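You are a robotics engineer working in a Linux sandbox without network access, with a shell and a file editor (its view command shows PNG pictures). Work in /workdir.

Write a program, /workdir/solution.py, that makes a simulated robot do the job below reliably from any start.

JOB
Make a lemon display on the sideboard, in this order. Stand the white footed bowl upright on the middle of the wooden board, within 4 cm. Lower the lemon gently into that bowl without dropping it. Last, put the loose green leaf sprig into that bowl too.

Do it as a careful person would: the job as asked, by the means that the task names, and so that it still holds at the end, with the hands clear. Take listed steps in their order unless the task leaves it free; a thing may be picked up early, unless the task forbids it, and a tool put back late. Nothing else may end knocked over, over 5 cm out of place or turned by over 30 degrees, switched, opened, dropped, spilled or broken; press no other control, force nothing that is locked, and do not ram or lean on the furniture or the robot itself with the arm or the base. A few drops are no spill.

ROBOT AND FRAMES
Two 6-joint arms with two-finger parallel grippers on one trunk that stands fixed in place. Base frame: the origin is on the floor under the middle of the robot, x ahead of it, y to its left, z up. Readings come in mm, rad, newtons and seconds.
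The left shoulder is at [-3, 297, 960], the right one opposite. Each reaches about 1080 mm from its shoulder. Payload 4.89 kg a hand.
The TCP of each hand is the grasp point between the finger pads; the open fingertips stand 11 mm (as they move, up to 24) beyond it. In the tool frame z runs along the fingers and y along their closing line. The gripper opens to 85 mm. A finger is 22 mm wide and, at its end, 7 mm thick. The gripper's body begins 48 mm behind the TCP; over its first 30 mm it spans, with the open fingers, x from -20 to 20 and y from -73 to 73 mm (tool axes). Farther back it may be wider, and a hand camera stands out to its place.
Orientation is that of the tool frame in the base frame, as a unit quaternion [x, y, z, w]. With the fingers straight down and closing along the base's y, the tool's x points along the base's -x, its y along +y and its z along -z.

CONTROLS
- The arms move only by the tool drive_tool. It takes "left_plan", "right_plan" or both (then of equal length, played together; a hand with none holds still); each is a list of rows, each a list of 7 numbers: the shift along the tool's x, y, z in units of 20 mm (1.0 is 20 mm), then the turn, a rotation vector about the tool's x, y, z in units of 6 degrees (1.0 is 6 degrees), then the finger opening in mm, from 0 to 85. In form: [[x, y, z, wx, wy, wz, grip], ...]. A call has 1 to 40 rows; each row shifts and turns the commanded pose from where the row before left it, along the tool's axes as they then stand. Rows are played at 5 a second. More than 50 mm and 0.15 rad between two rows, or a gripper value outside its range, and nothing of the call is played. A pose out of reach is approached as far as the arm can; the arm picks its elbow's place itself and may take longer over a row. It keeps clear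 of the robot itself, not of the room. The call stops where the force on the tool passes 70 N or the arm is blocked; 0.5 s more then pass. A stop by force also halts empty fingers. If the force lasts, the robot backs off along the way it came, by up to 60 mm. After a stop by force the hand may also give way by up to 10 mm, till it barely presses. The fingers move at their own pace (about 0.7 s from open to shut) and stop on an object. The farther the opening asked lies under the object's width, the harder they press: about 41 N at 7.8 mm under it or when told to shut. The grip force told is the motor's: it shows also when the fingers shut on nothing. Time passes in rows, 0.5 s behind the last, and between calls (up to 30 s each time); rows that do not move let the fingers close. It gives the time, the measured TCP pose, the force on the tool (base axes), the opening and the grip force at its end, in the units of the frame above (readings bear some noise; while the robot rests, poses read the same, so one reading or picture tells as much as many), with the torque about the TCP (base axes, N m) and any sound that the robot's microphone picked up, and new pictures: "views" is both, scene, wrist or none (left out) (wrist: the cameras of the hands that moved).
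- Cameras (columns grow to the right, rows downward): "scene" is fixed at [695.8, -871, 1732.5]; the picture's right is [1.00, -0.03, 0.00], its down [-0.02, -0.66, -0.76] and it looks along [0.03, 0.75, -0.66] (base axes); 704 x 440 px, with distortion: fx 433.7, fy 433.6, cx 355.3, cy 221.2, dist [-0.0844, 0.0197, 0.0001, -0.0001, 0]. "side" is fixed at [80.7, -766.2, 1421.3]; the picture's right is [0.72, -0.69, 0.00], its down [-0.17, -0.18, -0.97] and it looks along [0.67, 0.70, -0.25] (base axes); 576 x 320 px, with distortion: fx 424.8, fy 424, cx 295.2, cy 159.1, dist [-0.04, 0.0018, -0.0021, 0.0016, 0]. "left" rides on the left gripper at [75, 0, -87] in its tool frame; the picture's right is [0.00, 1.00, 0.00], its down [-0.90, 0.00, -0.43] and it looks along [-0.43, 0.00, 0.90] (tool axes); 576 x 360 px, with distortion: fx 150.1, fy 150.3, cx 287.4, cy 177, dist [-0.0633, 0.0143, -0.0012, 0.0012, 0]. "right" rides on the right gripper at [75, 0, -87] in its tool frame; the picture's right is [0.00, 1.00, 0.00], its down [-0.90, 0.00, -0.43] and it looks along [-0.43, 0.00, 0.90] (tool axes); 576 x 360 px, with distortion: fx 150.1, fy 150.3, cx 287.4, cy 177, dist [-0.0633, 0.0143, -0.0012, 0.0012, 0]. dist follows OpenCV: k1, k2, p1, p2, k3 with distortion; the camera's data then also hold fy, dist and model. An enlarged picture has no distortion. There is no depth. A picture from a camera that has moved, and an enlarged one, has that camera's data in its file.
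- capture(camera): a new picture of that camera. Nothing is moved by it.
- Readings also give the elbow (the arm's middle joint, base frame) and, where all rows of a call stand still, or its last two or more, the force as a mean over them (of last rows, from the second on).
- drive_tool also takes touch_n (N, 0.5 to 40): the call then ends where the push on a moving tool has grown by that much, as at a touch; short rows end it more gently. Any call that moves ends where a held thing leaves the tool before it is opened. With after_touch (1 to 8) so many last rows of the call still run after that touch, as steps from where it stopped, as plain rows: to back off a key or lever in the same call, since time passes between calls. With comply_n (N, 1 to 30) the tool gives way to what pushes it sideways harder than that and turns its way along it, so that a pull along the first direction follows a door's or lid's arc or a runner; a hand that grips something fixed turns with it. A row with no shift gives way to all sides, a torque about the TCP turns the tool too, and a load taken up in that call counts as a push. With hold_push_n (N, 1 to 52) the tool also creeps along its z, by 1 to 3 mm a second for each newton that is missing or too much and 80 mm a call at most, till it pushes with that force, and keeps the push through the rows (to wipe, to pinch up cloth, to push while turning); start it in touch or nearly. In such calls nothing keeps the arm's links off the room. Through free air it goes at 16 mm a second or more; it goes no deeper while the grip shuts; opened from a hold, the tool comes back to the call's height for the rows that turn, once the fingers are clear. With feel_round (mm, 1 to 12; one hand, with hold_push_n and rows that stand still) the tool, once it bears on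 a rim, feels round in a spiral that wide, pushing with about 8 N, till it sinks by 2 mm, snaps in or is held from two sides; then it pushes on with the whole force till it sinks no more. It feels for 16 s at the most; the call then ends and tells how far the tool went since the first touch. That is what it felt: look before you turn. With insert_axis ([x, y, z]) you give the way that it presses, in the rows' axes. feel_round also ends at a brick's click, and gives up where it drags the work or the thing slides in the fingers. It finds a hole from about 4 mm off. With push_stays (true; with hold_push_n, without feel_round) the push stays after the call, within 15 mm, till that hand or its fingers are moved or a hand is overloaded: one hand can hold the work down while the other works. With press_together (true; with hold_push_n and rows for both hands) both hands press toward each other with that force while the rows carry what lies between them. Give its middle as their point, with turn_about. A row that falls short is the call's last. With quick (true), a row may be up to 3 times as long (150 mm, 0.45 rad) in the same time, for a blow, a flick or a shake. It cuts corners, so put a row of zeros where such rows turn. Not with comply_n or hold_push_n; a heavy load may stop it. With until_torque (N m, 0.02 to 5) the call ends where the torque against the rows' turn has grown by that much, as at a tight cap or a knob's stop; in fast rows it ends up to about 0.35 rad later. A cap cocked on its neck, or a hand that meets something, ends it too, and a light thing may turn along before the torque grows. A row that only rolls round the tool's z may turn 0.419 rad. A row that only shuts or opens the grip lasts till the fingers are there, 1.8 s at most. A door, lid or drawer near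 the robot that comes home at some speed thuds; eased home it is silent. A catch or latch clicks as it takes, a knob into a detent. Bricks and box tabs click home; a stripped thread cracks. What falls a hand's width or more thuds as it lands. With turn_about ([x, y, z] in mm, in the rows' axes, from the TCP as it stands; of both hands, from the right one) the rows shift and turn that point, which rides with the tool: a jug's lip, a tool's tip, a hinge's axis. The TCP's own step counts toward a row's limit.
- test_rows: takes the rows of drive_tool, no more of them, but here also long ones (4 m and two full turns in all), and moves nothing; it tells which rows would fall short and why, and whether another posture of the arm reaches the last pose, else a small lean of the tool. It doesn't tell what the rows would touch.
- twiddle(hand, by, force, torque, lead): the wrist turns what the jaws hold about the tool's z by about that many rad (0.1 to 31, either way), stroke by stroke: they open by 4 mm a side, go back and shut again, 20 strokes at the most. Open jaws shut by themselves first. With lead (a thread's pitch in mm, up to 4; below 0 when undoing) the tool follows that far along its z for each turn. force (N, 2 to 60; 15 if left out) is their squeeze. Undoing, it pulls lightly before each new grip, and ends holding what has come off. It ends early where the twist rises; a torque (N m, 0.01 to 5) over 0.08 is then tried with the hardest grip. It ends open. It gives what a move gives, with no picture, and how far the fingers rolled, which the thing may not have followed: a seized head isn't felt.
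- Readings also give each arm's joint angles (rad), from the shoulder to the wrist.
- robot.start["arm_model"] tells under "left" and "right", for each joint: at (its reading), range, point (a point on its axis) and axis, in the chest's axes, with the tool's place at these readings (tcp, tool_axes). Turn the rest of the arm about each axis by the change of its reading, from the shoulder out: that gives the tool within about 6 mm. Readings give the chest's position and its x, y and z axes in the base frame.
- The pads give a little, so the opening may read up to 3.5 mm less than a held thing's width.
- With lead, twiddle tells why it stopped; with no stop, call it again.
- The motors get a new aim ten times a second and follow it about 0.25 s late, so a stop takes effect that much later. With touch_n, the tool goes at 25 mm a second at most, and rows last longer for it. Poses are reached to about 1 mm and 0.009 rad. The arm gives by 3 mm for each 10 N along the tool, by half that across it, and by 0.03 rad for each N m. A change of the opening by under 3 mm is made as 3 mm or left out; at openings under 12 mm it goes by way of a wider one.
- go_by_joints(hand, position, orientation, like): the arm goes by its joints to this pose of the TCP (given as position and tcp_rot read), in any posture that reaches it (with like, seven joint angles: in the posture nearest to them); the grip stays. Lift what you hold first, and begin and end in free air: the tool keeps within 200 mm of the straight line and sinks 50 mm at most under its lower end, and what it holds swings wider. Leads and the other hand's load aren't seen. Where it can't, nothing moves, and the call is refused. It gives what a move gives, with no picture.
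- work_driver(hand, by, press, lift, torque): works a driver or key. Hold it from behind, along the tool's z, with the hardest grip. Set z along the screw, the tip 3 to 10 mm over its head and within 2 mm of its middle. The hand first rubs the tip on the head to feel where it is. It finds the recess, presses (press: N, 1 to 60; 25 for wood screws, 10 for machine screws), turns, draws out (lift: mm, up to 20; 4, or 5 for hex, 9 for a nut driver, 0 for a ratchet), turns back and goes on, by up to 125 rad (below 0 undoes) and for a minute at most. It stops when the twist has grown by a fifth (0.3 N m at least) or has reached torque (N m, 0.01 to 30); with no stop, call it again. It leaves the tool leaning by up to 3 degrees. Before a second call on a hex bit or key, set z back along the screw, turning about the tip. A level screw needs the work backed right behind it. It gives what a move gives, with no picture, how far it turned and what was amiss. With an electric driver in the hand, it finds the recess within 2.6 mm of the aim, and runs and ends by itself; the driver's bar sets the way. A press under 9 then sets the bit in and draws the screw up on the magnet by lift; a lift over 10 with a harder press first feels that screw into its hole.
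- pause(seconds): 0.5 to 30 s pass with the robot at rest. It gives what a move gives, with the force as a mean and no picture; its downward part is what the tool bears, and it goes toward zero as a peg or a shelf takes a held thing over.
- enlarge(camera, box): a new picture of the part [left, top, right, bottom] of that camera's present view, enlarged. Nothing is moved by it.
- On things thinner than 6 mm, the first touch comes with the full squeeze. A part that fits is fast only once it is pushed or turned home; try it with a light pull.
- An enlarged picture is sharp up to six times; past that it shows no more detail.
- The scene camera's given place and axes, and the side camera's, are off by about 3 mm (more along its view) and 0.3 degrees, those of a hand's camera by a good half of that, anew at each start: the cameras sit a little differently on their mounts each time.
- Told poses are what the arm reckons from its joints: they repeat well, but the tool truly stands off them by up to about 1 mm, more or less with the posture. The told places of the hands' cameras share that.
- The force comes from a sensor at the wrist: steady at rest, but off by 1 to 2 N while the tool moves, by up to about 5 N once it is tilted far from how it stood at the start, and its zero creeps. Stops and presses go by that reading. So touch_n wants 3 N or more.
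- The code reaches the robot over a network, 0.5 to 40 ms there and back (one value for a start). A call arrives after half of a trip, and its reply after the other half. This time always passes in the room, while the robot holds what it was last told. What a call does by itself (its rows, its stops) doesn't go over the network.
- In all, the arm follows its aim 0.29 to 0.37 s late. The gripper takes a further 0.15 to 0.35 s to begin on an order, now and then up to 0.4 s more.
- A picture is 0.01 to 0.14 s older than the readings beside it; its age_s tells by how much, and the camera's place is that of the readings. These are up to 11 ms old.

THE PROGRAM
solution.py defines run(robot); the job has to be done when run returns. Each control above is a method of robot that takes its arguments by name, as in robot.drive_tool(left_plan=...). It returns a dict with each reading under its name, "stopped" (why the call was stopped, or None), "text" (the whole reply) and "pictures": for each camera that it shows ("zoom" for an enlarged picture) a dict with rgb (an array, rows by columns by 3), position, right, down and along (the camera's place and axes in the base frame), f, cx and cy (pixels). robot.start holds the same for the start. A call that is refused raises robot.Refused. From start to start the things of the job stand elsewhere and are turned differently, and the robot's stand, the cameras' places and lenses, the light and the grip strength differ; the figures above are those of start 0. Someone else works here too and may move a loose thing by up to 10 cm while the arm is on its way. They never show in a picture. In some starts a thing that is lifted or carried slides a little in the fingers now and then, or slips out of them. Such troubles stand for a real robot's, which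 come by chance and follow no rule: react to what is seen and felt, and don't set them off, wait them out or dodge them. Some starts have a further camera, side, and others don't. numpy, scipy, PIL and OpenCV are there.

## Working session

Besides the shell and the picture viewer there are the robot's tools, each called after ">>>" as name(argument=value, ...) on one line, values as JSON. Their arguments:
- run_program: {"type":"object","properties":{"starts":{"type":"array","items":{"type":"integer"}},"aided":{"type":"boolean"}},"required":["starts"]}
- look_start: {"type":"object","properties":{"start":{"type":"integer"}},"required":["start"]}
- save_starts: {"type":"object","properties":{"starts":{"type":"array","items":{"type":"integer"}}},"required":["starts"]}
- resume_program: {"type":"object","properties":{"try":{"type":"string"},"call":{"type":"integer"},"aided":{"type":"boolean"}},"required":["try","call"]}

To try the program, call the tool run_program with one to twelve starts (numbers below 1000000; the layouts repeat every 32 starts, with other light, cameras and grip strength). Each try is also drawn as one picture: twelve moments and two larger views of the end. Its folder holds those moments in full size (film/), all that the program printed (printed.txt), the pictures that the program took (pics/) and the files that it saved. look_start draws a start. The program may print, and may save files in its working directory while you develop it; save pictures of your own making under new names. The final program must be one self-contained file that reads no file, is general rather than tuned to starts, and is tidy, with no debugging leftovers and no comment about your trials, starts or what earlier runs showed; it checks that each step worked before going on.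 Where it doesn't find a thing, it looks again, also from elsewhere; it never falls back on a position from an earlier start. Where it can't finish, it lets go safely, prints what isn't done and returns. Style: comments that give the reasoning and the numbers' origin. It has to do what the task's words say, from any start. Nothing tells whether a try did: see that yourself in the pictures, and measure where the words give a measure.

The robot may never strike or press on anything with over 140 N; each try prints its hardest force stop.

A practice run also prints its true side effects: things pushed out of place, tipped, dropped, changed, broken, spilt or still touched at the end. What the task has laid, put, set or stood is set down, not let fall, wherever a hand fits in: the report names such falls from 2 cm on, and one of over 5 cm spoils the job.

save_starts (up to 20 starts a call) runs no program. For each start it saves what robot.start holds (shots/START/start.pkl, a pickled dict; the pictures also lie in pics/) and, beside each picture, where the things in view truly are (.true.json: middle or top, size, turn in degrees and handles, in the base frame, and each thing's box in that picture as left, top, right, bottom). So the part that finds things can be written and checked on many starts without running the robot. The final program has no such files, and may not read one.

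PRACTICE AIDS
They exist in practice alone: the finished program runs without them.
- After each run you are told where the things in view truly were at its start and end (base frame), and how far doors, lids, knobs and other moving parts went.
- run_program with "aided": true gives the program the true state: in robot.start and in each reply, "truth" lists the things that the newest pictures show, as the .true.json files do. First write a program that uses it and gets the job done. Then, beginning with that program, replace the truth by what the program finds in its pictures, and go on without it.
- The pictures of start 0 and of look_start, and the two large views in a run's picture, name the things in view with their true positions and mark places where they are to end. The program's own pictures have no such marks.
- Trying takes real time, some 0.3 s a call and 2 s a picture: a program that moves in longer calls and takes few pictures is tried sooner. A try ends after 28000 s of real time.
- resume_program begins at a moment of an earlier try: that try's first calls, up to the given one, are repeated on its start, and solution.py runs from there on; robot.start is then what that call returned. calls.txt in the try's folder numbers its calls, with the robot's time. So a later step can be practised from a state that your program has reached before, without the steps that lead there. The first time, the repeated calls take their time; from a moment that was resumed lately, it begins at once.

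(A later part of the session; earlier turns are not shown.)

```bash
cd /workdir; cat parts/p5_job.py
```

```text
# ------------------------------------------------------------------------------------ moving

class Trouble(Exception):
    """A step did not go as planned. The hands are freed, and the job goes on from a new look."""


# What the opening may read round each thing; the pads give up to 3.5 mm, and so does the lemon.
GRIP_WIDTHS = {"bowl": (2.5, 42.0), "lemon": (44.0, 82.0), "sprig": (12.0, 48.0)}


class Arm:
    """One arm: where it is, what it holds, and the rows that move it."""

    def __init__(self, robot, hand):
        self.robot, self.hand = robot, hand
        self.opening = FULL_OPENING
        self.load = None            # the name of what it holds
        self.held = None            # that thing in the tool frame
        self.origin = None          # the reach that took it
        self.source = None          # where it lay then
        self.unladen = 0.0          # the downward force just before that
        self.way_out = []           # poses that lead straight back to free air
        self.give = np.zeros(6)     # commanded less measured pose: the arm yields to a load
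        self.note(robot.start)

    def note(self, reply):
        self.tool = Thing(np.array(reply[f"{self.hand}_position"], float),
                          Rotation.from_quat(reply[f"{self.hand}_tcp_rot"]).as_matrix())
        self.pose = unwound(self.hand, pose_of(self.tool.place, self.tool.axes))
        self.width = np.clip(reply[f"{self.hand}_gripper_width"], 0, FULL_OPENING)
        self.squeeze = reply[f"{self.hand}_finger_force"]

    @property
    def balls(self):
        if not self.load:
            return hand_balls(self.opening)
        load = LOAD_BALLS[self.load]
        return np.vstack([hand_balls(self.width), np.c_[self.held.base(load[:, :3]), load[:, 3]]])

    def play(self, goal, shares, **guard):
        """One row for each share of the way to goal; tells whether they were stopped."""
        poses = self.pose + self.give + np.r_[0, shares][:, None] * (goal - self.pose)
        axes = tool_axes(poses)
        back = np.swapaxes(axes[:-1], 1, 2)
        shifts = (back @ np.diff(poses[:, :3], axis=0)[..., None])[..., 0] / 20
        turns = Rotation.from_matrix(back @ axes[1:]).as_rotvec() / (6 * DEG)
        rows = np.c_[shifts, turns, np.full(len(shares), self.opening)].tolist()
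        reply = self.robot.drive_tool(**{f"{self.hand}_plan": rows}, **guard)
        self.note(reply)
        if not reply["stopped"]:
            self.give = (poses[-1] - self.pose) * bool(self.load)
        return bool(reply["stopped"])

    def move(self, goal):
        """A straight move that eases in and out, at up to 200 mm/s, or 125 with a load."""
        stride = 25 if self.load else 40
        count = int(max(norm((goal - self.pose)[:3]) / stride,
                        norm((goal - self.pose)[3:]) / 0.12) * np.pi / 2) + 1
        if count > 39:
            self.move((self.pose + goal) / 2)
            return self.move(goal)
        # A last row at rest lets the lagging arm arrive before any picture is taken.
        stopped = self.play(goal, np.r_[1 - np.cos(np.linspace(0, np.pi, count + 1)[1:]), 2] / 2)
        self.check_load()
        if stopped or travel_length(self.pose, goal) > 25:
            raise Trouble(f"the {self.hand} arm was held up")

    def feel(self, shift, force, stride=5.0):
        """A slow shift that ends at a touch; tells whether there was one."""
        goal = shifted(self.pose, shift)
        count = min(int(norm(shift) / stride) + 1, 39)
        touched = self.play(goal, np.r_[np.arange(1, count + 1), count] / count, touch_n=force)
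        self.check_load()
        return touched

    def set_fingers(self, opening):
        self.opening = float(opening)
        self.play(self.pose, [0.0])

    def weigh(self):
        """The downward force on the tool at rest; only its changes tell, as its zero creeps."""
        reply = self.robot.pause(seconds=0.6)
        self.note(reply)
        return -reply[f"{self.hand}_mean force"][2]

    def shut_gently(self):
        """A full squeeze would crush the lemon: the fingers close by their least step of 3 mm
        till they press, which leaves them at about half their strength."""
        while self.squeeze < 10 and self.opening > GRIP_WIDTHS["lemon"][0]:
            self.set_fingers(self.opening - 3)

    def check_load(self):
        if self.load == "lemon":
            self.shut_gently()      # the grip slackens when it turns onto a narrower side
        if self.load and not GRIP_WIDTHS[self.load][0] < self.width < GRIP_WIDTHS[self.load][1]:
            name, self.load = self.load, None
            raise Trouble(f"the {name} is not in the fingers")

    def withdraw(self):
        while self.way_out:
            self.feel(self.way_out.pop(0)[:3] - self.pose[:3], 8)


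# ----------------------------------------------------------------------------------- the job

# Where the hands look from (the left one; the right is its mirror image): between them they see
# the whole top, past the fingers and under the shelf. The first is also where they wait.
LOOKOUTS = np.array([(600, 380, 1370, 30 * DEG, -18 * DEG, 0), (560, 200, 1300, 42 * DEG, 0, 0),
                     (640, 640, 1330, 30 * DEG, -12 * DEG, -20 * DEG)])
CENTRED = 22.0      # of the 40 mm allowed; the rest is kept for the error of seeing
PASSING_COST = 22.0  # a change of hands has to bring the load that much lower into the bowl
MOST_STEPS = 9      # three do the job; the others are for repeats
GRASP_PLANNERS = {"bowl": plan_bowl_grasp, "lemon": plan_lemon_grasp, "sprig": plan_sprig_grasp}
UNDONE = {"bowl": "the bowl does not stand on the middle of the board",
          "lemon": "the lemon is not in the bowl", "sprig": "the leaf sprig is not in the bowl"}


class Job:
    def __init__(self, robot):
        self.robot = robot
        self.arms = {hand: Arm(robot, hand) for hand in HANDS}
        self.room = Room()
        self.things = self.room.things
        self.passes = []            # (thing, hand) each time one was laid ready for that hand
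        self.last_arm = None        # the one that last put something into the bowl
        self.in_bowl = set()        # what the last look into the bowl showed there
        self.undone = list(UNDONE)

    # ---- looking

    def look(self, camera, *close_ups):
        """A camera's wide view, and an enlarged one of each ball given as (x, y, z, radius)."""
        views = [View(self.robot.capture(camera=camera)["pictures"][camera])]
        for ball in close_ups:
            corners = views[0].pixels(ball_corners(np.array([ball], float)))
            box = np.clip([corners.min(axis=0), corners.max(axis=0)], 0, views[0].free.shape[::-1])
            if corners.min() > -1e4 and np.min(box[1] - box[0]) > 20:
                reply = self.robot.enlarge(camera=camera, box=box.astype(int).ravel().tolist())
                views.append(View(reply["pictures"]["zoom"], views[0].cast))
        if camera in self.arms:
            arm = self.arms[camera]
            for view, side in itertools.product(views, (1, -1)):
                view.blank(arm.tool.base(ball_corners(finger_balls(arm.width, side))))
        return views

    def look_with_both(self, arm, close_up):
        """The working hand sees its work from near by, the waiting one sees the whole of it."""
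        return self.look(arm.hand) + self.look(other(arm.hand), close_up)

    def hide_bowl(self, views, bowl):
        outline = np.concatenate([circle(RIM_RADIUS + 8, 24, RIM_HEIGHT), circle(FOOT_RADIUS, 24)])
        for view in views:
            view.blank(bowl.base(outline))

    def find(self, name, views, area):
        """The bowl, the lemon or the sprig, on the top or on the board."""
        fits = []
        for z in (TOP_Z, BOARD_Z):
            if z == BOARD_Z and "board" in self.things:
                area = overlap(area, around(self.things["board"].place, 320))
            if name == "bowl":
                fits.append(find_bowl(views, area, z, self.things.get("bowl")))
                continue
            fit = (find_lemon(views, area, z + LEMON_RADIUS) if name == "lemon"
                   else find_sprig(views, area, z))
            if fit and self.room.support_z(fit.place) != z:
                fit.mark -= 0.15    # at the board's edge it may lean on it
            fits.append(fit)
        return surest(fits, 0)

    def find_again(self, name, views):
        """Looks as far round the last place as a thing gets moved; tells how far off that was."""
        before = self.things[name]
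        thing = self.find(name, views, around(before.place, 130))
        if thing is None:
            return None
        self.things[name] = thing
        return norm(thing.place - before.place)

    def survey(self):
        """Finds everything on the sideboard, from further lookouts while something is missing."""
        needed = {"board", "bowl", "lemon", "sprig"} - self.in_bowl
        front_seen = False
        for number, lookout in enumerate(LOOKOUTS):
            views = []
            for hand in sorted(HANDS, key=lambda hand: -self.arms[hand].pose[0]):
                self.send_to(hand, lookout)
            for hand in HANDS:
                close_ups = [(850, side_of(hand) * 370, TOP_Z + 50, 260)]
                if "board" in self.things:
                    close_ups.append((*self.things["board"].place + 80 * UP, 190))
                views += self.look(hand, *close_ups)
            if number:
                views += self.look("scene")
            front = find_front(views)
            if front is not None:
                self.room.front, front_seen = front, True
            if front_seen and not needed - self.find_all(views, needed):
                return
        raise Trouble("not everything could be found on the sideboard")

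    def find_all(self, views, needed):
        area, found = self.room.area, set()

        def keep(name, thing):
            if thing is not None:
                self.things[name] = thing
                found.add(name)

        keep("bowl", self.find("bowl", views, area))
        if "bowl" in found:
            self.hide_bowl(views, self.things["bowl"])
        keep("board", find_board(views, area))
        for name in needed & {"lemon", "sprig"}:
            keep(name, self.find(name, views, area))
        keep("toaster", find_toaster(views, area))
        keep("timer", find_lid(views, "red", TIMER_STENCIL, TIMER_HEIGHT, area))
        if "board" in found:
            for view in views:      # the jar's lid is wood too
                view.blank(self.things["board"].base(grid(*zip(-BOARD / 2 - 8, BOARD / 2 + 8))))
            keep("jar", find_lid(views, "wood", JAR_STENCIL, JAR_HEIGHT, area))
        return found

    def look_into_bowl(self, arm):
        """Sees from above what lies in the bowl."""
        self.send_to(other(arm.hand), LOOKOUTS[0])
        for _ in range(3):
            middle = self.things["bowl"].base(130 * UP)
            reach = plan_look(self.room, arm.hand, arm.pose, middle)
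            if reach is None:
                raise Trouble("there is no place to look into the bowl from")
            self.travel(arm, reach.pose, FULL_OPENING)
            views = self.look(arm.hand, (*middle, 125))
            moved = self.find_again("bowl", views)
            if moved is None:
                raise Trouble("the bowl is not where it was")
            if moved < 30:
                break
        self.in_bowl = {name for name, colour in (("lemon", "yellow"), ("sprig", "green"))
                        if shows_in_bowl(views, self.things["bowl"], colour)}
        if "lemon" in self.in_bowl:
            self.find_lemon_in_bowl(views)

    def find_lemon_in_bowl(self, views):
        """Where the sprig hides too much of its outline, it is taken to lie where it last did."""
        floor = self.things["bowl"].base(FLOOR_HEIGHT * UP)
        lemon = find_lemon(views, around(floor, 70), floor[2] + LEMON_RADIUS + 1)
        self.things["lemon"] = lemon or self.things["lemon"]

    def see_held_bowl(self, arm):
        """Measures how the bowl hangs in the fingers: it twists as they shut, and it sags."""
        bowl = arm.tool.carries(arm.held)
        views = self.look_with_both(arm, (*bowl.base(90 * UP), 200))
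        bowl = find_held_bowl(views, bowl, arm.tool.place) or bowl
        arm.held = arm.tool.holds(bowl)
        return bowl, views

    def look_from_over_bowl(self, arm):
        """Before a load is lowered: where bowl and lemon are, and how a sprig sits in the grip."""
        views = self.look_with_both(arm, (*self.things["bowl"].base(RIM_HEIGHT * UP), 180))
        moved = self.find_again("bowl", views)
        if moved is None or moved > CENTRED:
            raise Trouble("the bowl is not where it was")
        if arm.load == "sprig":
            self.find_lemon_in_bowl(views[:1])
            grip = vec(0, 0, fingertip(arm.width) - 8)
            arm.held = find_held_sprig(views, arm.tool.carries(arm.held), arm.tool, grip) or arm.held

    # ---- handling

    def travel(self, arm, goal, opening=None):
        if opening is not None:
            arm.opening = float(opening)
        route = plan_route(self.room, arm.hand, arm.pose, goal, arm.balls, arm.load == "bowl")
        if route is None:
            raise Trouble(f"the {arm.hand} arm finds no clear way")
        for corner in route:
            if travel_length(arm.pose, corner) > 3:
                arm.move(corner)
        if opening is not None and abs(arm.width - opening) > 4:
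            arm.set_fingers(opening)

    def send_to(self, hand, lookout):
        side = side_of(hand)
        self.travel(self.arms[hand], lookout * [1, side, 1, 1, side, side], FULL_OPENING)

    def plan_grasp(self, name, hands):
        for hand in hands:
            reach = GRASP_PLANNERS[name](self.room, hand, self.arms[hand].pose)
            if reach is not None:
                return reach
        raise Trouble(f"there is no room to take the {name}")

    def take(self, name):
        """Looks at the thing from close by, reaches for it, shuts the fingers and lifts it."""
        nearer = dict(self.passes).get(name, HANDS[int(self.things[name].place[1] < 0)])
        reach = self.plan_grasp(name, [nearer, other(nearer)])
        arm = self.arms[reach.hand]
        self.send_to(other(arm.hand), LOOKOUTS[0])
        for _ in range(4):
            self.travel(arm, reach.hover, reach.opening)
            moved = self.find_again(name, self.look(arm.hand))
            if moved is None:
                raise Trouble(f"the {name} is no longer where it was")
            reach = self.plan_grasp(name, [arm.hand])
            if moved < 20:
                break
        self.travel(arm, reach.hover, reach.opening)
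        arm.way_out = [reach.hover]
        if arm.feel(reach.pose[:3] - arm.pose[:3], 4):
            raise Trouble(f"the hand met something on its way to the {name}")
        thing = self.things[name]
        views = (self.look_with_both(arm, (*thing.base(RIM_HEIGHT * UP), 200)) if name == "bowl"
                 else self.look(arm.hand))
        if (self.find_again(name, views) or 0) > 15:
            raise Trouble(f"the {name} was moved")

        if name == "bowl":
            # The last few mm, till the palm meets the rim, steady it best against its own leverage.
            arm.feel(-12 * unit(reach.way_out), 4, stride=1.5)
        arm.unladen = arm.weigh()
        if name != "lemon":
            arm.set_fingers(0)
        arm.load, arm.held, arm.origin = name, arm.tool.holds(thing), reach
        arm.source = thing.place
        arm.check_load()
        del self.things[name]
        arm.move(shifted(arm.pose, (CARRY_Z - thing.place[2]) * UP) if name == "bowl"
                 else reach.hover)
        arm.way_out = []
        if name == "bowl" and arm.weigh() - arm.unladen < 0.7 * BOWL_WEIGHT:
            raise Trouble("the bowl did not come free")
        return arm

    def level_bowl(self, arm):
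        """Turns and lifts the hand so that the bowl hangs level at its carrying height.

        A bowl that pries the fingers apart is left as it hangs: tilted, it has less leverage.
        """
        for _ in range(3):
            bowl, views = self.see_held_bowl(arm)
            aslant = bowl.tilt > 3 * DEG and arm.width < 11
            righting = tilted(-bowl.axes[:2, 2] * aslant)
            foot = arm.tool.place + (bowl.base(circle(FOOT_RADIUS, 12)) - arm.tool.place) @ righting.T
            rise = CARRY_Z - foot[:, 2].min()
            goal = unwound(arm.hand, pose_of(arm.tool.place + rise * UP, righting @ arm.tool.axes))
            clear = self.room.clearance(arm.hand, goal, hand_balls(arm.width)) > 8
            if not clear or not aslant and abs(rise) < 8:
                break
            arm.move(goal)
        return arm.tool.carries(arm.held), views

    def set_bowl_down(self, arm):
        """Lowers the bowl till what is under it bears its weight, and lets go."""
        if arm.weigh() - arm.unladen > 0.7 * BOWL_WEIGHT:
            arm.feel(-95 * UP, 5, stride=2.5)
        # After the touch the hand still bears most of it. The arm yields 0.3 mm for each newton.
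        # A tilted bowl first rolls down from the edge of its foot, which takes more such steps.
        for _ in range(25):
            borne = arm.weigh() - arm.unladen
            if borne < 2.5:
                break
            arm.move(shifted(arm.pose, -np.clip(0.3 * borne, 2, 4) * UP))
        bowl = arm.tool.carries(arm.held)
        down_wall = heading(bearing(bowl.place - arm.tool.place), WALL_LEAN - np.pi / 2)
        self.let_go(arm, arm.origin.opening)
        self.things["bowl"] = Thing(vec(*bowl.place[:2], self.room.support_z(bowl.place)), np.eye(3))
        arm.way_out = [shifted(arm.pose, -STANDOFF * down_wall)]
        arm.withdraw()

    def stand_bowl(self):
        arm = self.take("bowl")
        for _ in range(5):
            bowl, views = self.level_bowl(arm)
            self.hide_bowl(views, bowl)
            board = find_board(views, around(self.things["board"].place, 130))
            self.things["board"] = board = board or self.things["board"]
            # As it is set down its foot swings in under the level at which it is held.
            foot = vec(*bowl.base(130 * UP)[:2], bowl.place[2] - FOOT_RADIUS * np.sin(bowl.tilt))
            if norm((foot - board.place)[:2]) < 7:
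                return self.set_bowl_down(arm)
            poses, costs = bowl_carries(arm.pose, foot, vec(*board.place[:2], CARRY_Z))
            reach = choose(self.room, arm.hand, unwound(arm.hand, poses), 50 * UP, costs, 0,
                           hand_balls(arm.origin.opening), [], arm.pose)
            if reach is None:
                raise Trouble("the bowl cannot be brought over the board with this hold")
            self.travel(arm, reach.pose)
        raise Trouble("the bowl did not come to rest over the board")

    def lower(self, arm, pose):
        """Down to where the load should touch, the last of it at 6 mm/s; tells how far short."""
        if not arm.feel(pose[:3] + 22 * UP - arm.pose[:3], 3):
            arm.feel(-44 * UP, 3, stride=1.2)
        return arm.pose[2] - pose[2]

    def let_go(self, arm, opening):
        self.things[arm.load] = arm.tool.carries(arm.held)
        arm.load = None
        arm.set_fingers(opening)

    def lay_down(self, arm):
        """Lays the lemon or the sprig on a free spot of the top."""
        arm.withdraw()
        reach = plan_laying(self.room, arm.hand, arm.pose, arm.origin, arm.source)
        if reach is None:
            raise Trouble(f"there is no free spot for the {arm.load}")
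        self.travel(arm, reach.hover)
        arm.way_out = [arm.pose]
        self.lower(arm, reach.pose)
        self.let_go(arm, reach.opening)
        arm.withdraw()

    def plan_put(self, arm, hand):
        return plan_lowering(self.room, hand, self.arms[hand].pose, arm.load, arm.held, arm.width)

    def put_in(self, name):
        """Carries the lemon or the sprig over the bowl, and lets go once it is down in it."""
        arm = self.take(name)
        # A bowl that stands far over on the other side is better left to the other hand.
        reach, better = self.plan_put(arm, arm.hand), self.plan_put(arm, other(arm.hand))
        if (better and (reach is None or reach.cost > better.cost + PASSING_COST)
                and sum(passed == name for passed, _ in self.passes) < 2):
            self.passes.append((name, better.hand))
            return self.lay_down(arm)

        # The first round only gets a look from over the bowl. After a touch that comes too early
        # the load is lifted and measured anew, and a little more is then let pass.
        for allowed in (None, 14, 20, 28):
            if reach is None:
                raise Trouble(f"there is no way to lower the {name} into the bowl")
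            self.travel(arm, reach.hover)
            if allowed:
                arm.way_out = [arm.pose]
                if self.lower(arm, reach.pose) < allowed:
                    return self.release_in_bowl(arm, reach.opening)
                arm.withdraw()
            self.look_from_over_bowl(arm)
            reach = self.plan_put(arm, arm.hand)
        raise Trouble(f"the {name} met something before it was down in the bowl")

    def release_in_bowl(self, arm, opening):
        self.let_go(arm, opening)
        self.last_arm = arm
        # First out along the fingers where there is room, so that they lift nothing with them.
        back = shifted(arm.pose, -25 * arm.tool.axes[:, 2])
        if self.room.clearance(arm.hand, back, arm.balls, ["lemon", "sprig"]) > 4:
            arm.way_out = [back, vec(*back[:2], arm.way_out[0][2], *back[3:])]
        arm.withdraw()

    def free_hands(self):
        """Sets down what a hand still holds, and brings the hands out into free air."""
        for arm in self.arms.values():
            if arm.load == "bowl":
                self.set_bowl_down(arm)
            elif arm.load:
                self.lay_down(arm)
            elif arm.origin and arm.opening < GRIP_WIDTHS["lemon"][0] + 1:
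                arm.set_fingers(arm.origin.opening)
            arm.withdraw()

    # ---- the whole

    def review(self):
        """Looks at everything and lists, in their order, the steps that are not done."""
        if self.last_arm is not None:
            self.look_into_bowl(self.last_arm)
        self.survey()
        bowl, board = self.things["bowl"], self.things["board"]
        off = norm((bowl.place - board.place)[:2])
        stands = off < CENTRED and abs(bowl.place[2] - BOARD_Z) < 8 and bowl.tilt < 5 * DEG
        self.undone = ["bowl"] * (not stands) + [name for name in ("lemon", "sprig")
                                                 if name not in self.in_bowl]
        return off

    def work(self):
        for _ in range(MOST_STEPS):
            try:
                self.free_hands()
                off = self.review()
                if not self.undone:
                    print(f"Done: the bowl stands {off:.0f} mm from the board's middle, "
                          "with the lemon and the sprig in it.")
                    return
                if self.undone[0] == "bowl":
                    self.stand_bowl()
                else:
                    self.put_in(self.undone[0])
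            except (Trouble, self.robot.Refused) as trouble:
                print(f"Looking again, as {trouble}.")
        print("Not done: " + "; ".join(UNDONE[name] for name in self.undone) + ".")


def run(robot):
    Job(robot).work()
```

```bash
cd /workdir; cat parts/p1_base.py parts/p3_model.py
```

```text
"""Lemon display: the bowl onto the board, then the lemon and the leaf sprig into the bowl.

Lengths are in mm and angles in rad, in the base frame. Things are found by fitting their shapes
to the hand cameras' pictures. Grasps, set-down poses and routes are drawn at random and kept only
where a model of the arm clears a model of the room. The job is a loop that looks at the
sideboard and does the first step that is not done, so a thing that was moved or lost is simply
found and fetched again.
"""
import itertools
from dataclasses import dataclass

import cv2
import numpy as np
from scipy.spatial.transform import Rotation

DEG = np.pi / 180
UP = np.array([0.0, 0.0, 1.0])
HANDS = ("left", "right")

# Sizes of the furniture and of the things, measured by triangulation with the hand cameras.
# No place is assumed: distances across the sideboard count from its front edge, which is seen.
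TOP_Z = 914.0
TOP_THICKNESS = 40.0
TOP_DEPTH = 550.0
SHELF_SETBACK = 250.0
SHELF_Z = (1368.0, 1415.0)
BRACKET = ((360.0, 1368.0), (540.0, 1160.0))    # ends of a shelf bracket's strut: setback, z
CORD_SETBACK = 495.0                            # the toaster's cord lies along the wall
TOASTER = np.array([162.0, 260.0, 191.0])
TOASTER_CORNER, TOASTER_SHOULDER = 42.0, 25.0   # radii of its upright and of its top edges
TIMER_RADIUS, TIMER_HEIGHT = 32.0, 58.0
JAR_RADIUS, JAR_HEIGHT = 53.0, 178.0
BOARD = np.array([360.0, 245.0, 22.0])
BOARD_Z = TOP_Z + BOARD[2]

# Half section of the bowl (radius, height over its foot): up the outside and down the inside.
BOWL_SECTION = np.array([(-50, 0), (91, 0), (91, 12), (56, 38), (52, 70), (80, 87), (102, 110),
                         (120, 181), (114, 181), (97, 122), (88, 109), (81, 103), (74, 98),
                         (66, 93.5), (-50, 93.5)])
FOOT_RADIUS = 91.0
RIM_RADIUS, RIM_HEIGHT = 115.5, 179.0           # middle of the rim's top face
FLOOR_HEIGHT = 93.5
WALL_LEAN = 14 * DEG
BOWL_WEIGHT = 13.0                              # N

# The lemon is a ball that runs out into a cone at either end.
LEMON_RADIUS, LEMON_HALF_LENGTH = 30.0, 40.0

# The sprig's four leaves and its stalk from above; x runs along the stalk toward the end leaf.
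SPRIG_OUTLINES = [np.array(outline, float) for outline in (
    [(-3, 0), (9, 11), (17, 18), (24, 20), (39, 20), (53, 15), (67, 6), (46, -10), (27, -14),
     (9, -9)],
    [(-13, 1), (-17, 12), (-15, 28), (-4, 43), (21, 53), (21, 37), (12, 12), (0, 3)],
    [(-25, 1), (-29, -13), (-26, -29), (-12, -43), (14, -54), (14, -40), (11, -27), (2, -9),
     (-13, -1)],
    [(-42, 1), (-53, 6), (-64, 16), (-68, 31), (-63, 51), (-47, 42), (-39, 27), (-38, 12)],
    [(-56, -1), (-56, 3), (-3, 2), (-3, -2)])]
SPRIG_HALF_HEIGHT = 9.0


# ---------------------------------------------------------------------------------- geometry

def norm(vectors):
    return np.linalg.norm(vectors, axis=-1)


def unit(vectors):
    return vectors / np.maximum(norm(vectors), 1e-9)[..., None]


def vec(*parts):
    """Numbers or arrays of them, joined along a new last axis."""
    return np.stack(np.broadcast_arrays(*parts), axis=-1).astype(float)


def grid(*ranges):
    """Every combination of the given values, one in each row."""
    return vec(*np.meshgrid(*ranges, indexing="ij")).reshape(-1, len(ranges))


def heading(yaw, pitch=0.0):
    return vec(np.cos(yaw) * np.cos(pitch), np.sin(yaw) * np.cos(pitch), np.sin(pitch))


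def bearing(vectors):
    return np.arctan2(vectors[..., 1], vectors[..., 0])


def wrap(angle):
    return (angle + np.pi) % (2 * np.pi) - np.pi


def turned(points, yaw):
    """Points turned about the vertical."""
    x, y, z = np.moveaxis(points, -1, 0)
    return vec(x * np.cos(yaw) - y * np.sin(yaw), x * np.sin(yaw) + y * np.cos(yaw), z)


def circle(radius, count, height=0.0):
    return radius * heading(np.arange(count) * 2 * np.pi / count) + height * UP


def rectangle(size):
    return np.array([(-1, -1), (1, -1), (1, 1), (-1, 1)]) * size[:2] / 2


def outline_distance(points, outline):
    """Distance of plane points from a polygon, negative inside it."""
    distance = np.full(points.shape[:-1], np.inf)
    inside = np.zeros(points.shape[:-1], bool)
    for start, end in zip(outline, np.roll(outline, -1, axis=0)):
        edge, offset = end - start, points - start
        share = np.clip(offset @ edge / (edge @ edge), 0, 1)
        distance = np.minimum(distance, norm(offset - share[..., None] * edge))
        if edge[1]:
            level = offset[..., 1] / edge[1]
            beside = (start[1] > points[..., 1]) != (end[1] > points[..., 1])
            inside ^= beside & (offset[..., 0] < level * edge[0])
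    return np.where(inside, -distance, distance)


def rotation_matrices(rotation_vectors):
    flat = Rotation.from_rotvec(rotation_vectors.reshape(-1, 3)).as_matrix()
    return flat.reshape(rotation_vectors.shape + (3,))


def placed(points, origins, axes):
    """Points of a body (k, 3) for many places (..., 3) and attitudes (..., 3, 3) of it."""
    return origins[..., None, :] + points @ np.swapaxes(axes, -1, -2)


@dataclass
class Thing:
    """A thing's place (the bowl's: under its foot) and axes, and how well the pictures agree."""
    place: np.ndarray
    axes: np.ndarray
    mark: float = 1.0

    def own(self, points):
        return (points - self.place) @ self.axes

    def base(self, points):
        return self.place + points @ self.axes.T

    def holds(self, other):
        """The other thing as it lies in this one's frame."""
        return Thing(self.own(other.place), self.axes.T @ other.axes)

    def carries(self, other):
        """A thing given in this one's frame, as it lies in the room."""
        return Thing(self.base(other.place), self.axes @ other.axes)

    @property
    def tilt(self):
        return np.arccos(min(self.axes[2, 2], 1.0))


# ------------------------------------------------------------------------------------ the arm
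#
# A pose is six numbers: the TCP, the level vector toward which the fingers lean (its length is
# the angle from straight down) and the yaw. At yaw 0 the fingers close along y and the camera
# is on the robot's side. Poses are blended linearly, so the hand never tips over on the way.

FULL_OPENING = 85.0
SHOULDER = np.array([60.0, 420.0, 960.0])       # left one; this and the links from arm_model
UPPER_ARM, FOREARM = 425.0, 392.0
WRIST_SIDESTEP, WRIST_LINK, WRIST_TO_TCP = 133.3, 99.7, 242.0
REACH = 800.0                                   # shoulder to wrist; 817 with the elbow straight
ROLL_RANGE = 2.85                               # the last joint stops at 3.05


def side_of(hand):
    return 1.0 if hand == "left" else -1.0


def other(hand):
    return "right" if hand == "left" else "left"


def tool_axes(poses):
    return tilted(-poses[..., 3:5]) @ rotation_matrices(poses[..., 5:6] * UP) * [-1, 1, -1]


def pose_of(positions, axes):
    fingers = axes[..., 2]
    lean = unit(fingers[..., :2]) * np.arccos(np.clip(-fingers[..., 2:], -1, 1))
    closing = (tilted(lean) @ axes)[..., 1]
    return np.concatenate([positions, lean, wrap(bearing(closing) - np.pi / 2)[..., None]], axis=-1)


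def fingertip(opening):
    """How far the tips stand beyond the TCP: 11 mm open, 24 shut, as they swing on 57 mm links."""
    return np.sqrt(57 ** 2 - (opening / 2 - 4.5) ** 2) - 32.5


def finger_balls(opening, side):
    """One finger as balls (x, y, z, radius) in the tool frame: tip, pad, knuckle and links."""
    tip, half = fingertip(opening), opening / 2
    balls = [(x, half + out, tip - back, radius) for x, out, back, radius in (
        (-7, 3.5, 4, 4.5), (7, 3.5, 4, 4.5), (-5, 7, 14, 7.5), (5, 7, 14, 7.5), (-5, 7, 28, 7.5),
        (5, 7, 28, 7.5), (0, 16, 47, 17))]
    balls += [(0, 34 + half / 2, tip / 2 - 64, 20), (0, 40 + half / 4, -84, 23)]
    return np.array(balls) * [1, side, 1, 1]


# Palm, camera with its bracket, the box opposite it, the gripper's body and the last wrist joint.
BODY_BALLS = np.array([(0, -16, -68, 23), (0, 16, -68, 23), (81, 0, -99, 25), (52, 0, -118, 20),
                       (-38, 0, -98, 25), (0, 0, -120, 41), (0, 0, -160, 42), (0, 0, -200, 44),
                       (0, 0, -242, 46), (0, 0, -280, 48)], float)


def hand_balls(*openings):
    return np.concatenate([BODY_BALLS] + [finger_balls(opening, side) for opening in openings
                                          for side in (1, -1)])


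def ball_corners(balls):
    """Points whose hull encloses these balls."""
    directions = unit(grid(*[(-1, 0, 1)] * 3))
    return (balls[:, None, :3] + 1.15 * balls[:, None, 3:] * directions).reshape(-1, 3)


def wrist_angles(hand, poses):
    """The wrist's middle, the azimuth of the arm's plane, the wrist's link and the last joint.

    Upper arm and forearm move in an upright plane that passes outside the wrist by its sidestep.
    """
    side, axes = side_of(hand), tool_axes(poses)
    wrist = poses[..., :3] - WRIST_TO_TCP * axes[..., 2]
    out = (wrist - SHOULDER * [1, side, 1])[..., :2]
    azimuth = bearing(out) + side * np.arcsin(np.minimum(WRIST_SIDESTEP / norm(out), 1))
    link = unit(np.cross(axes[..., 2], heading(azimuth + np.pi / 2)))
    roll = np.arctan2(np.sum(axes[..., 1] * -link, -1), np.sum(axes[..., 0] * -link, -1))
    return wrist, azimuth, link, roll


def unwound(hand, poses):
    """The same poses with each yaw in the full turn that the last joint's range allows."""
    _, azimuth, _, roll = wrist_angles(hand, poses)
    yaw = azimuth + roll + wrap(poses[..., 5] - azimuth - roll)
    return np.concatenate([poses[..., :5], yaw[..., None]], axis=-1)


def arm_joints(hand, poses):
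    """Points along wrist and forearm for these poses, and whether the arm reaches them."""
    wrist, azimuth, link, roll = wrist_angles(hand, poses)
    shoulder, across = SHOULDER * [1, side_of(hand), 1], heading(azimuth + np.pi / 2)
    knee = wrist - WRIST_LINK * link
    end = knee + side_of(hand) * WRIST_SIDESTEP * across
    span, along = norm(end - shoulder)[..., None], unit(end - shoulder)
    foot = np.minimum((UPPER_ARM ** 2 - FOREARM ** 2 + span ** 2) / (2 * span), UPPER_ARM)
    elbow = shoulder + foot * along + np.sqrt(UPPER_ARM ** 2 - foot ** 2) * np.cross(along, across)
    joints = [(wrist + knee) / 2, knee - 25 * link]
    joints += [knee + share * (end - knee) for share in (0, 0.45, 0.9, 1.25)]
    joints += [end + share * (elbow - end) for share in (0.17, 0.34, 0.5)]
    return np.stack(joints, axis=-2), (np.abs(roll) < ROLL_RANGE) & (span[..., 0] < REACH)


def shifted(poses, shift):
    return poses + np.concatenate([shift, np.zeros_like(shift)], axis=-1)


def travel_length(start, end):
    """Length of a move, a radian counting as 200 mm."""
    return norm((end - start) * [1, 1, 1, 200, 200, 200])


# ----------------------------------------------------------------------------------- the room

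ARM_RADIUS = 48.0
BOWL_DISTANCES = outline_distance(grid(np.arange(200.0), np.arange(-80.0, 260.0)),
                                  BOWL_SECTION).reshape(200, -1)

# Each thing as balls in its own frame, for when it is carried.
LOAD_BALLS = {
    "bowl": np.concatenate([np.c_[circle(radius - size, 18, height), np.full(18, size)]
                            for radius, height, size in ((93, 12, 12), (108, 120, 25),
                                                         (122, 168, 14))]),
    "lemon": np.array([(x, 0, 0, radius) for x, radius in ((-28, 12), (0, 30), (28, 12))], float),
    "sprig": np.array([(*(corner + 4 * unit(leaf.mean(axis=0) - corner)), 0, 7)
                       for leaf in SPRIG_OUTLINES for corner in (*leaf, leaf.mean(axis=0))]),
}


def beyond(overshoot):
    """Distance from a box, given how far a point lies past each pair of its faces."""
    return norm(np.maximum(overshoot, 0)) + np.minimum(overshoot.max(axis=-1), 0)


class Room:
    """The sideboard with what stands on it, as last seen."""

    def __init__(self):
        self.front = 450.0      # till the edge is seen: as near as the robot could stand to it
        self.things = {}

    @property
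    def area(self):
        return self.front - 40, self.front + TOP_DEPTH, -800, 900

    def support_z(self, place):
        board = self.things.get("board")
        on_board = board is not None and beyond(np.abs(board.own(place)[:2]) - BOARD[:2] / 2) < 0
        return BOARD_Z if on_board else TOP_Z

    def furniture_distance(self, points):
        """Distance from the wall, the shelf, its brackets (taken as one long one) and the cord."""
        setback, z = points[..., 0] - self.front, points[..., 2]
        (x0, z0), (x1, z1) = BRACKET
        strut = ((x0 - setback) * (z0 - z1) + (z0 - z) * (x1 - x0)) / np.hypot(x1 - x0, z0 - z1)
        return np.min([TOP_DEPTH - setback, beyond(vec(strut, z - z0)),
                       beyond(vec(SHELF_SETBACK - setback, SHELF_Z[0] - z, z - SHELF_Z[1])),
                       beyond(vec(CORD_SETBACK - setback, z - TOP_Z - 10))], axis=0)

    def thing_distance(self, name, points):
        own = self.things[name].own(points)
        radial, height = norm(own[..., :2]), own[..., 2]
        if name == "bowl":
            near = vec(np.minimum(radial, 199), np.clip(height, -80, 259))
            cell = np.round(near + [0, 80]).astype(int)
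            rest = norm(vec(radial, height) - near)
            return rest + BOWL_DISTANCES[cell[..., 0], cell[..., 1]]
        if name == "toaster":
            # Its lever stands out by 24 mm and its knobs by 12; both ends are given them.
            plan = beyond(np.abs(own[..., :2]) - TOASTER[:2] / 2 + TOASTER_CORNER) - TOASTER_CORNER
            return np.min([beyond(vec(plan, height - TOASTER[2]) + 15) - 15,
                           beyond(np.abs(own - 140 * UP) - [22, TOASTER[1] / 2 + 24, 15]),
                           beyond(np.abs(own) - [48, TOASTER[1] / 2 + 12, 56])], axis=0)
        if name == "board":
            return beyond(np.abs(own) - BOARD / 2)
        if name in ("jar", "timer"):
            return beyond(vec(radial - (JAR_RADIUS if name == "jar" else TIMER_RADIUS) - 4,
                              height - 8))
        # Lemon and sprig are to be moved anyway, and brushing them does no harm.
        if name == "lemon":
            return np.min([norm(own - ball[:3]) - ball[3] for ball in LOAD_BALLS[name]], axis=0) + 2
        return beyond(vec(norm(own[..., :2] / [66, 54]) * 58 - 58,
                          np.abs(height) - SPRIG_HALF_HEIGHT)) + 8

    def clearance(self, hand, poses, balls, skip=(), reaching=False):
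        """The least gap between arm and room at each pose, minus infinity if out of reach.

        The top's height is known far better than the places of things, so when reaching down
        to it a gap to the top counts fourfold.
        """
        joints, reached = arm_joints(hand, poses)
        points = np.concatenate([placed(balls[:, :3], poses[..., :3], tool_axes(poses)), joints], -2)
        radii = np.concatenate([balls[:, 3], np.full(joints.shape[-2], ARM_RADIUS)])
        top = beyond(vec(self.front - points[..., 0], points[..., 2] - TOP_Z))
        gaps = [(top - radii) * (4 if reaching else 1), self.furniture_distance(points) - radii]
        gaps += [self.thing_distance(name, points) - radii for name in self.things
                 if name not in skip]
        return np.where(reached, np.min(gaps, axis=(0, -1)), -np.inf)
```

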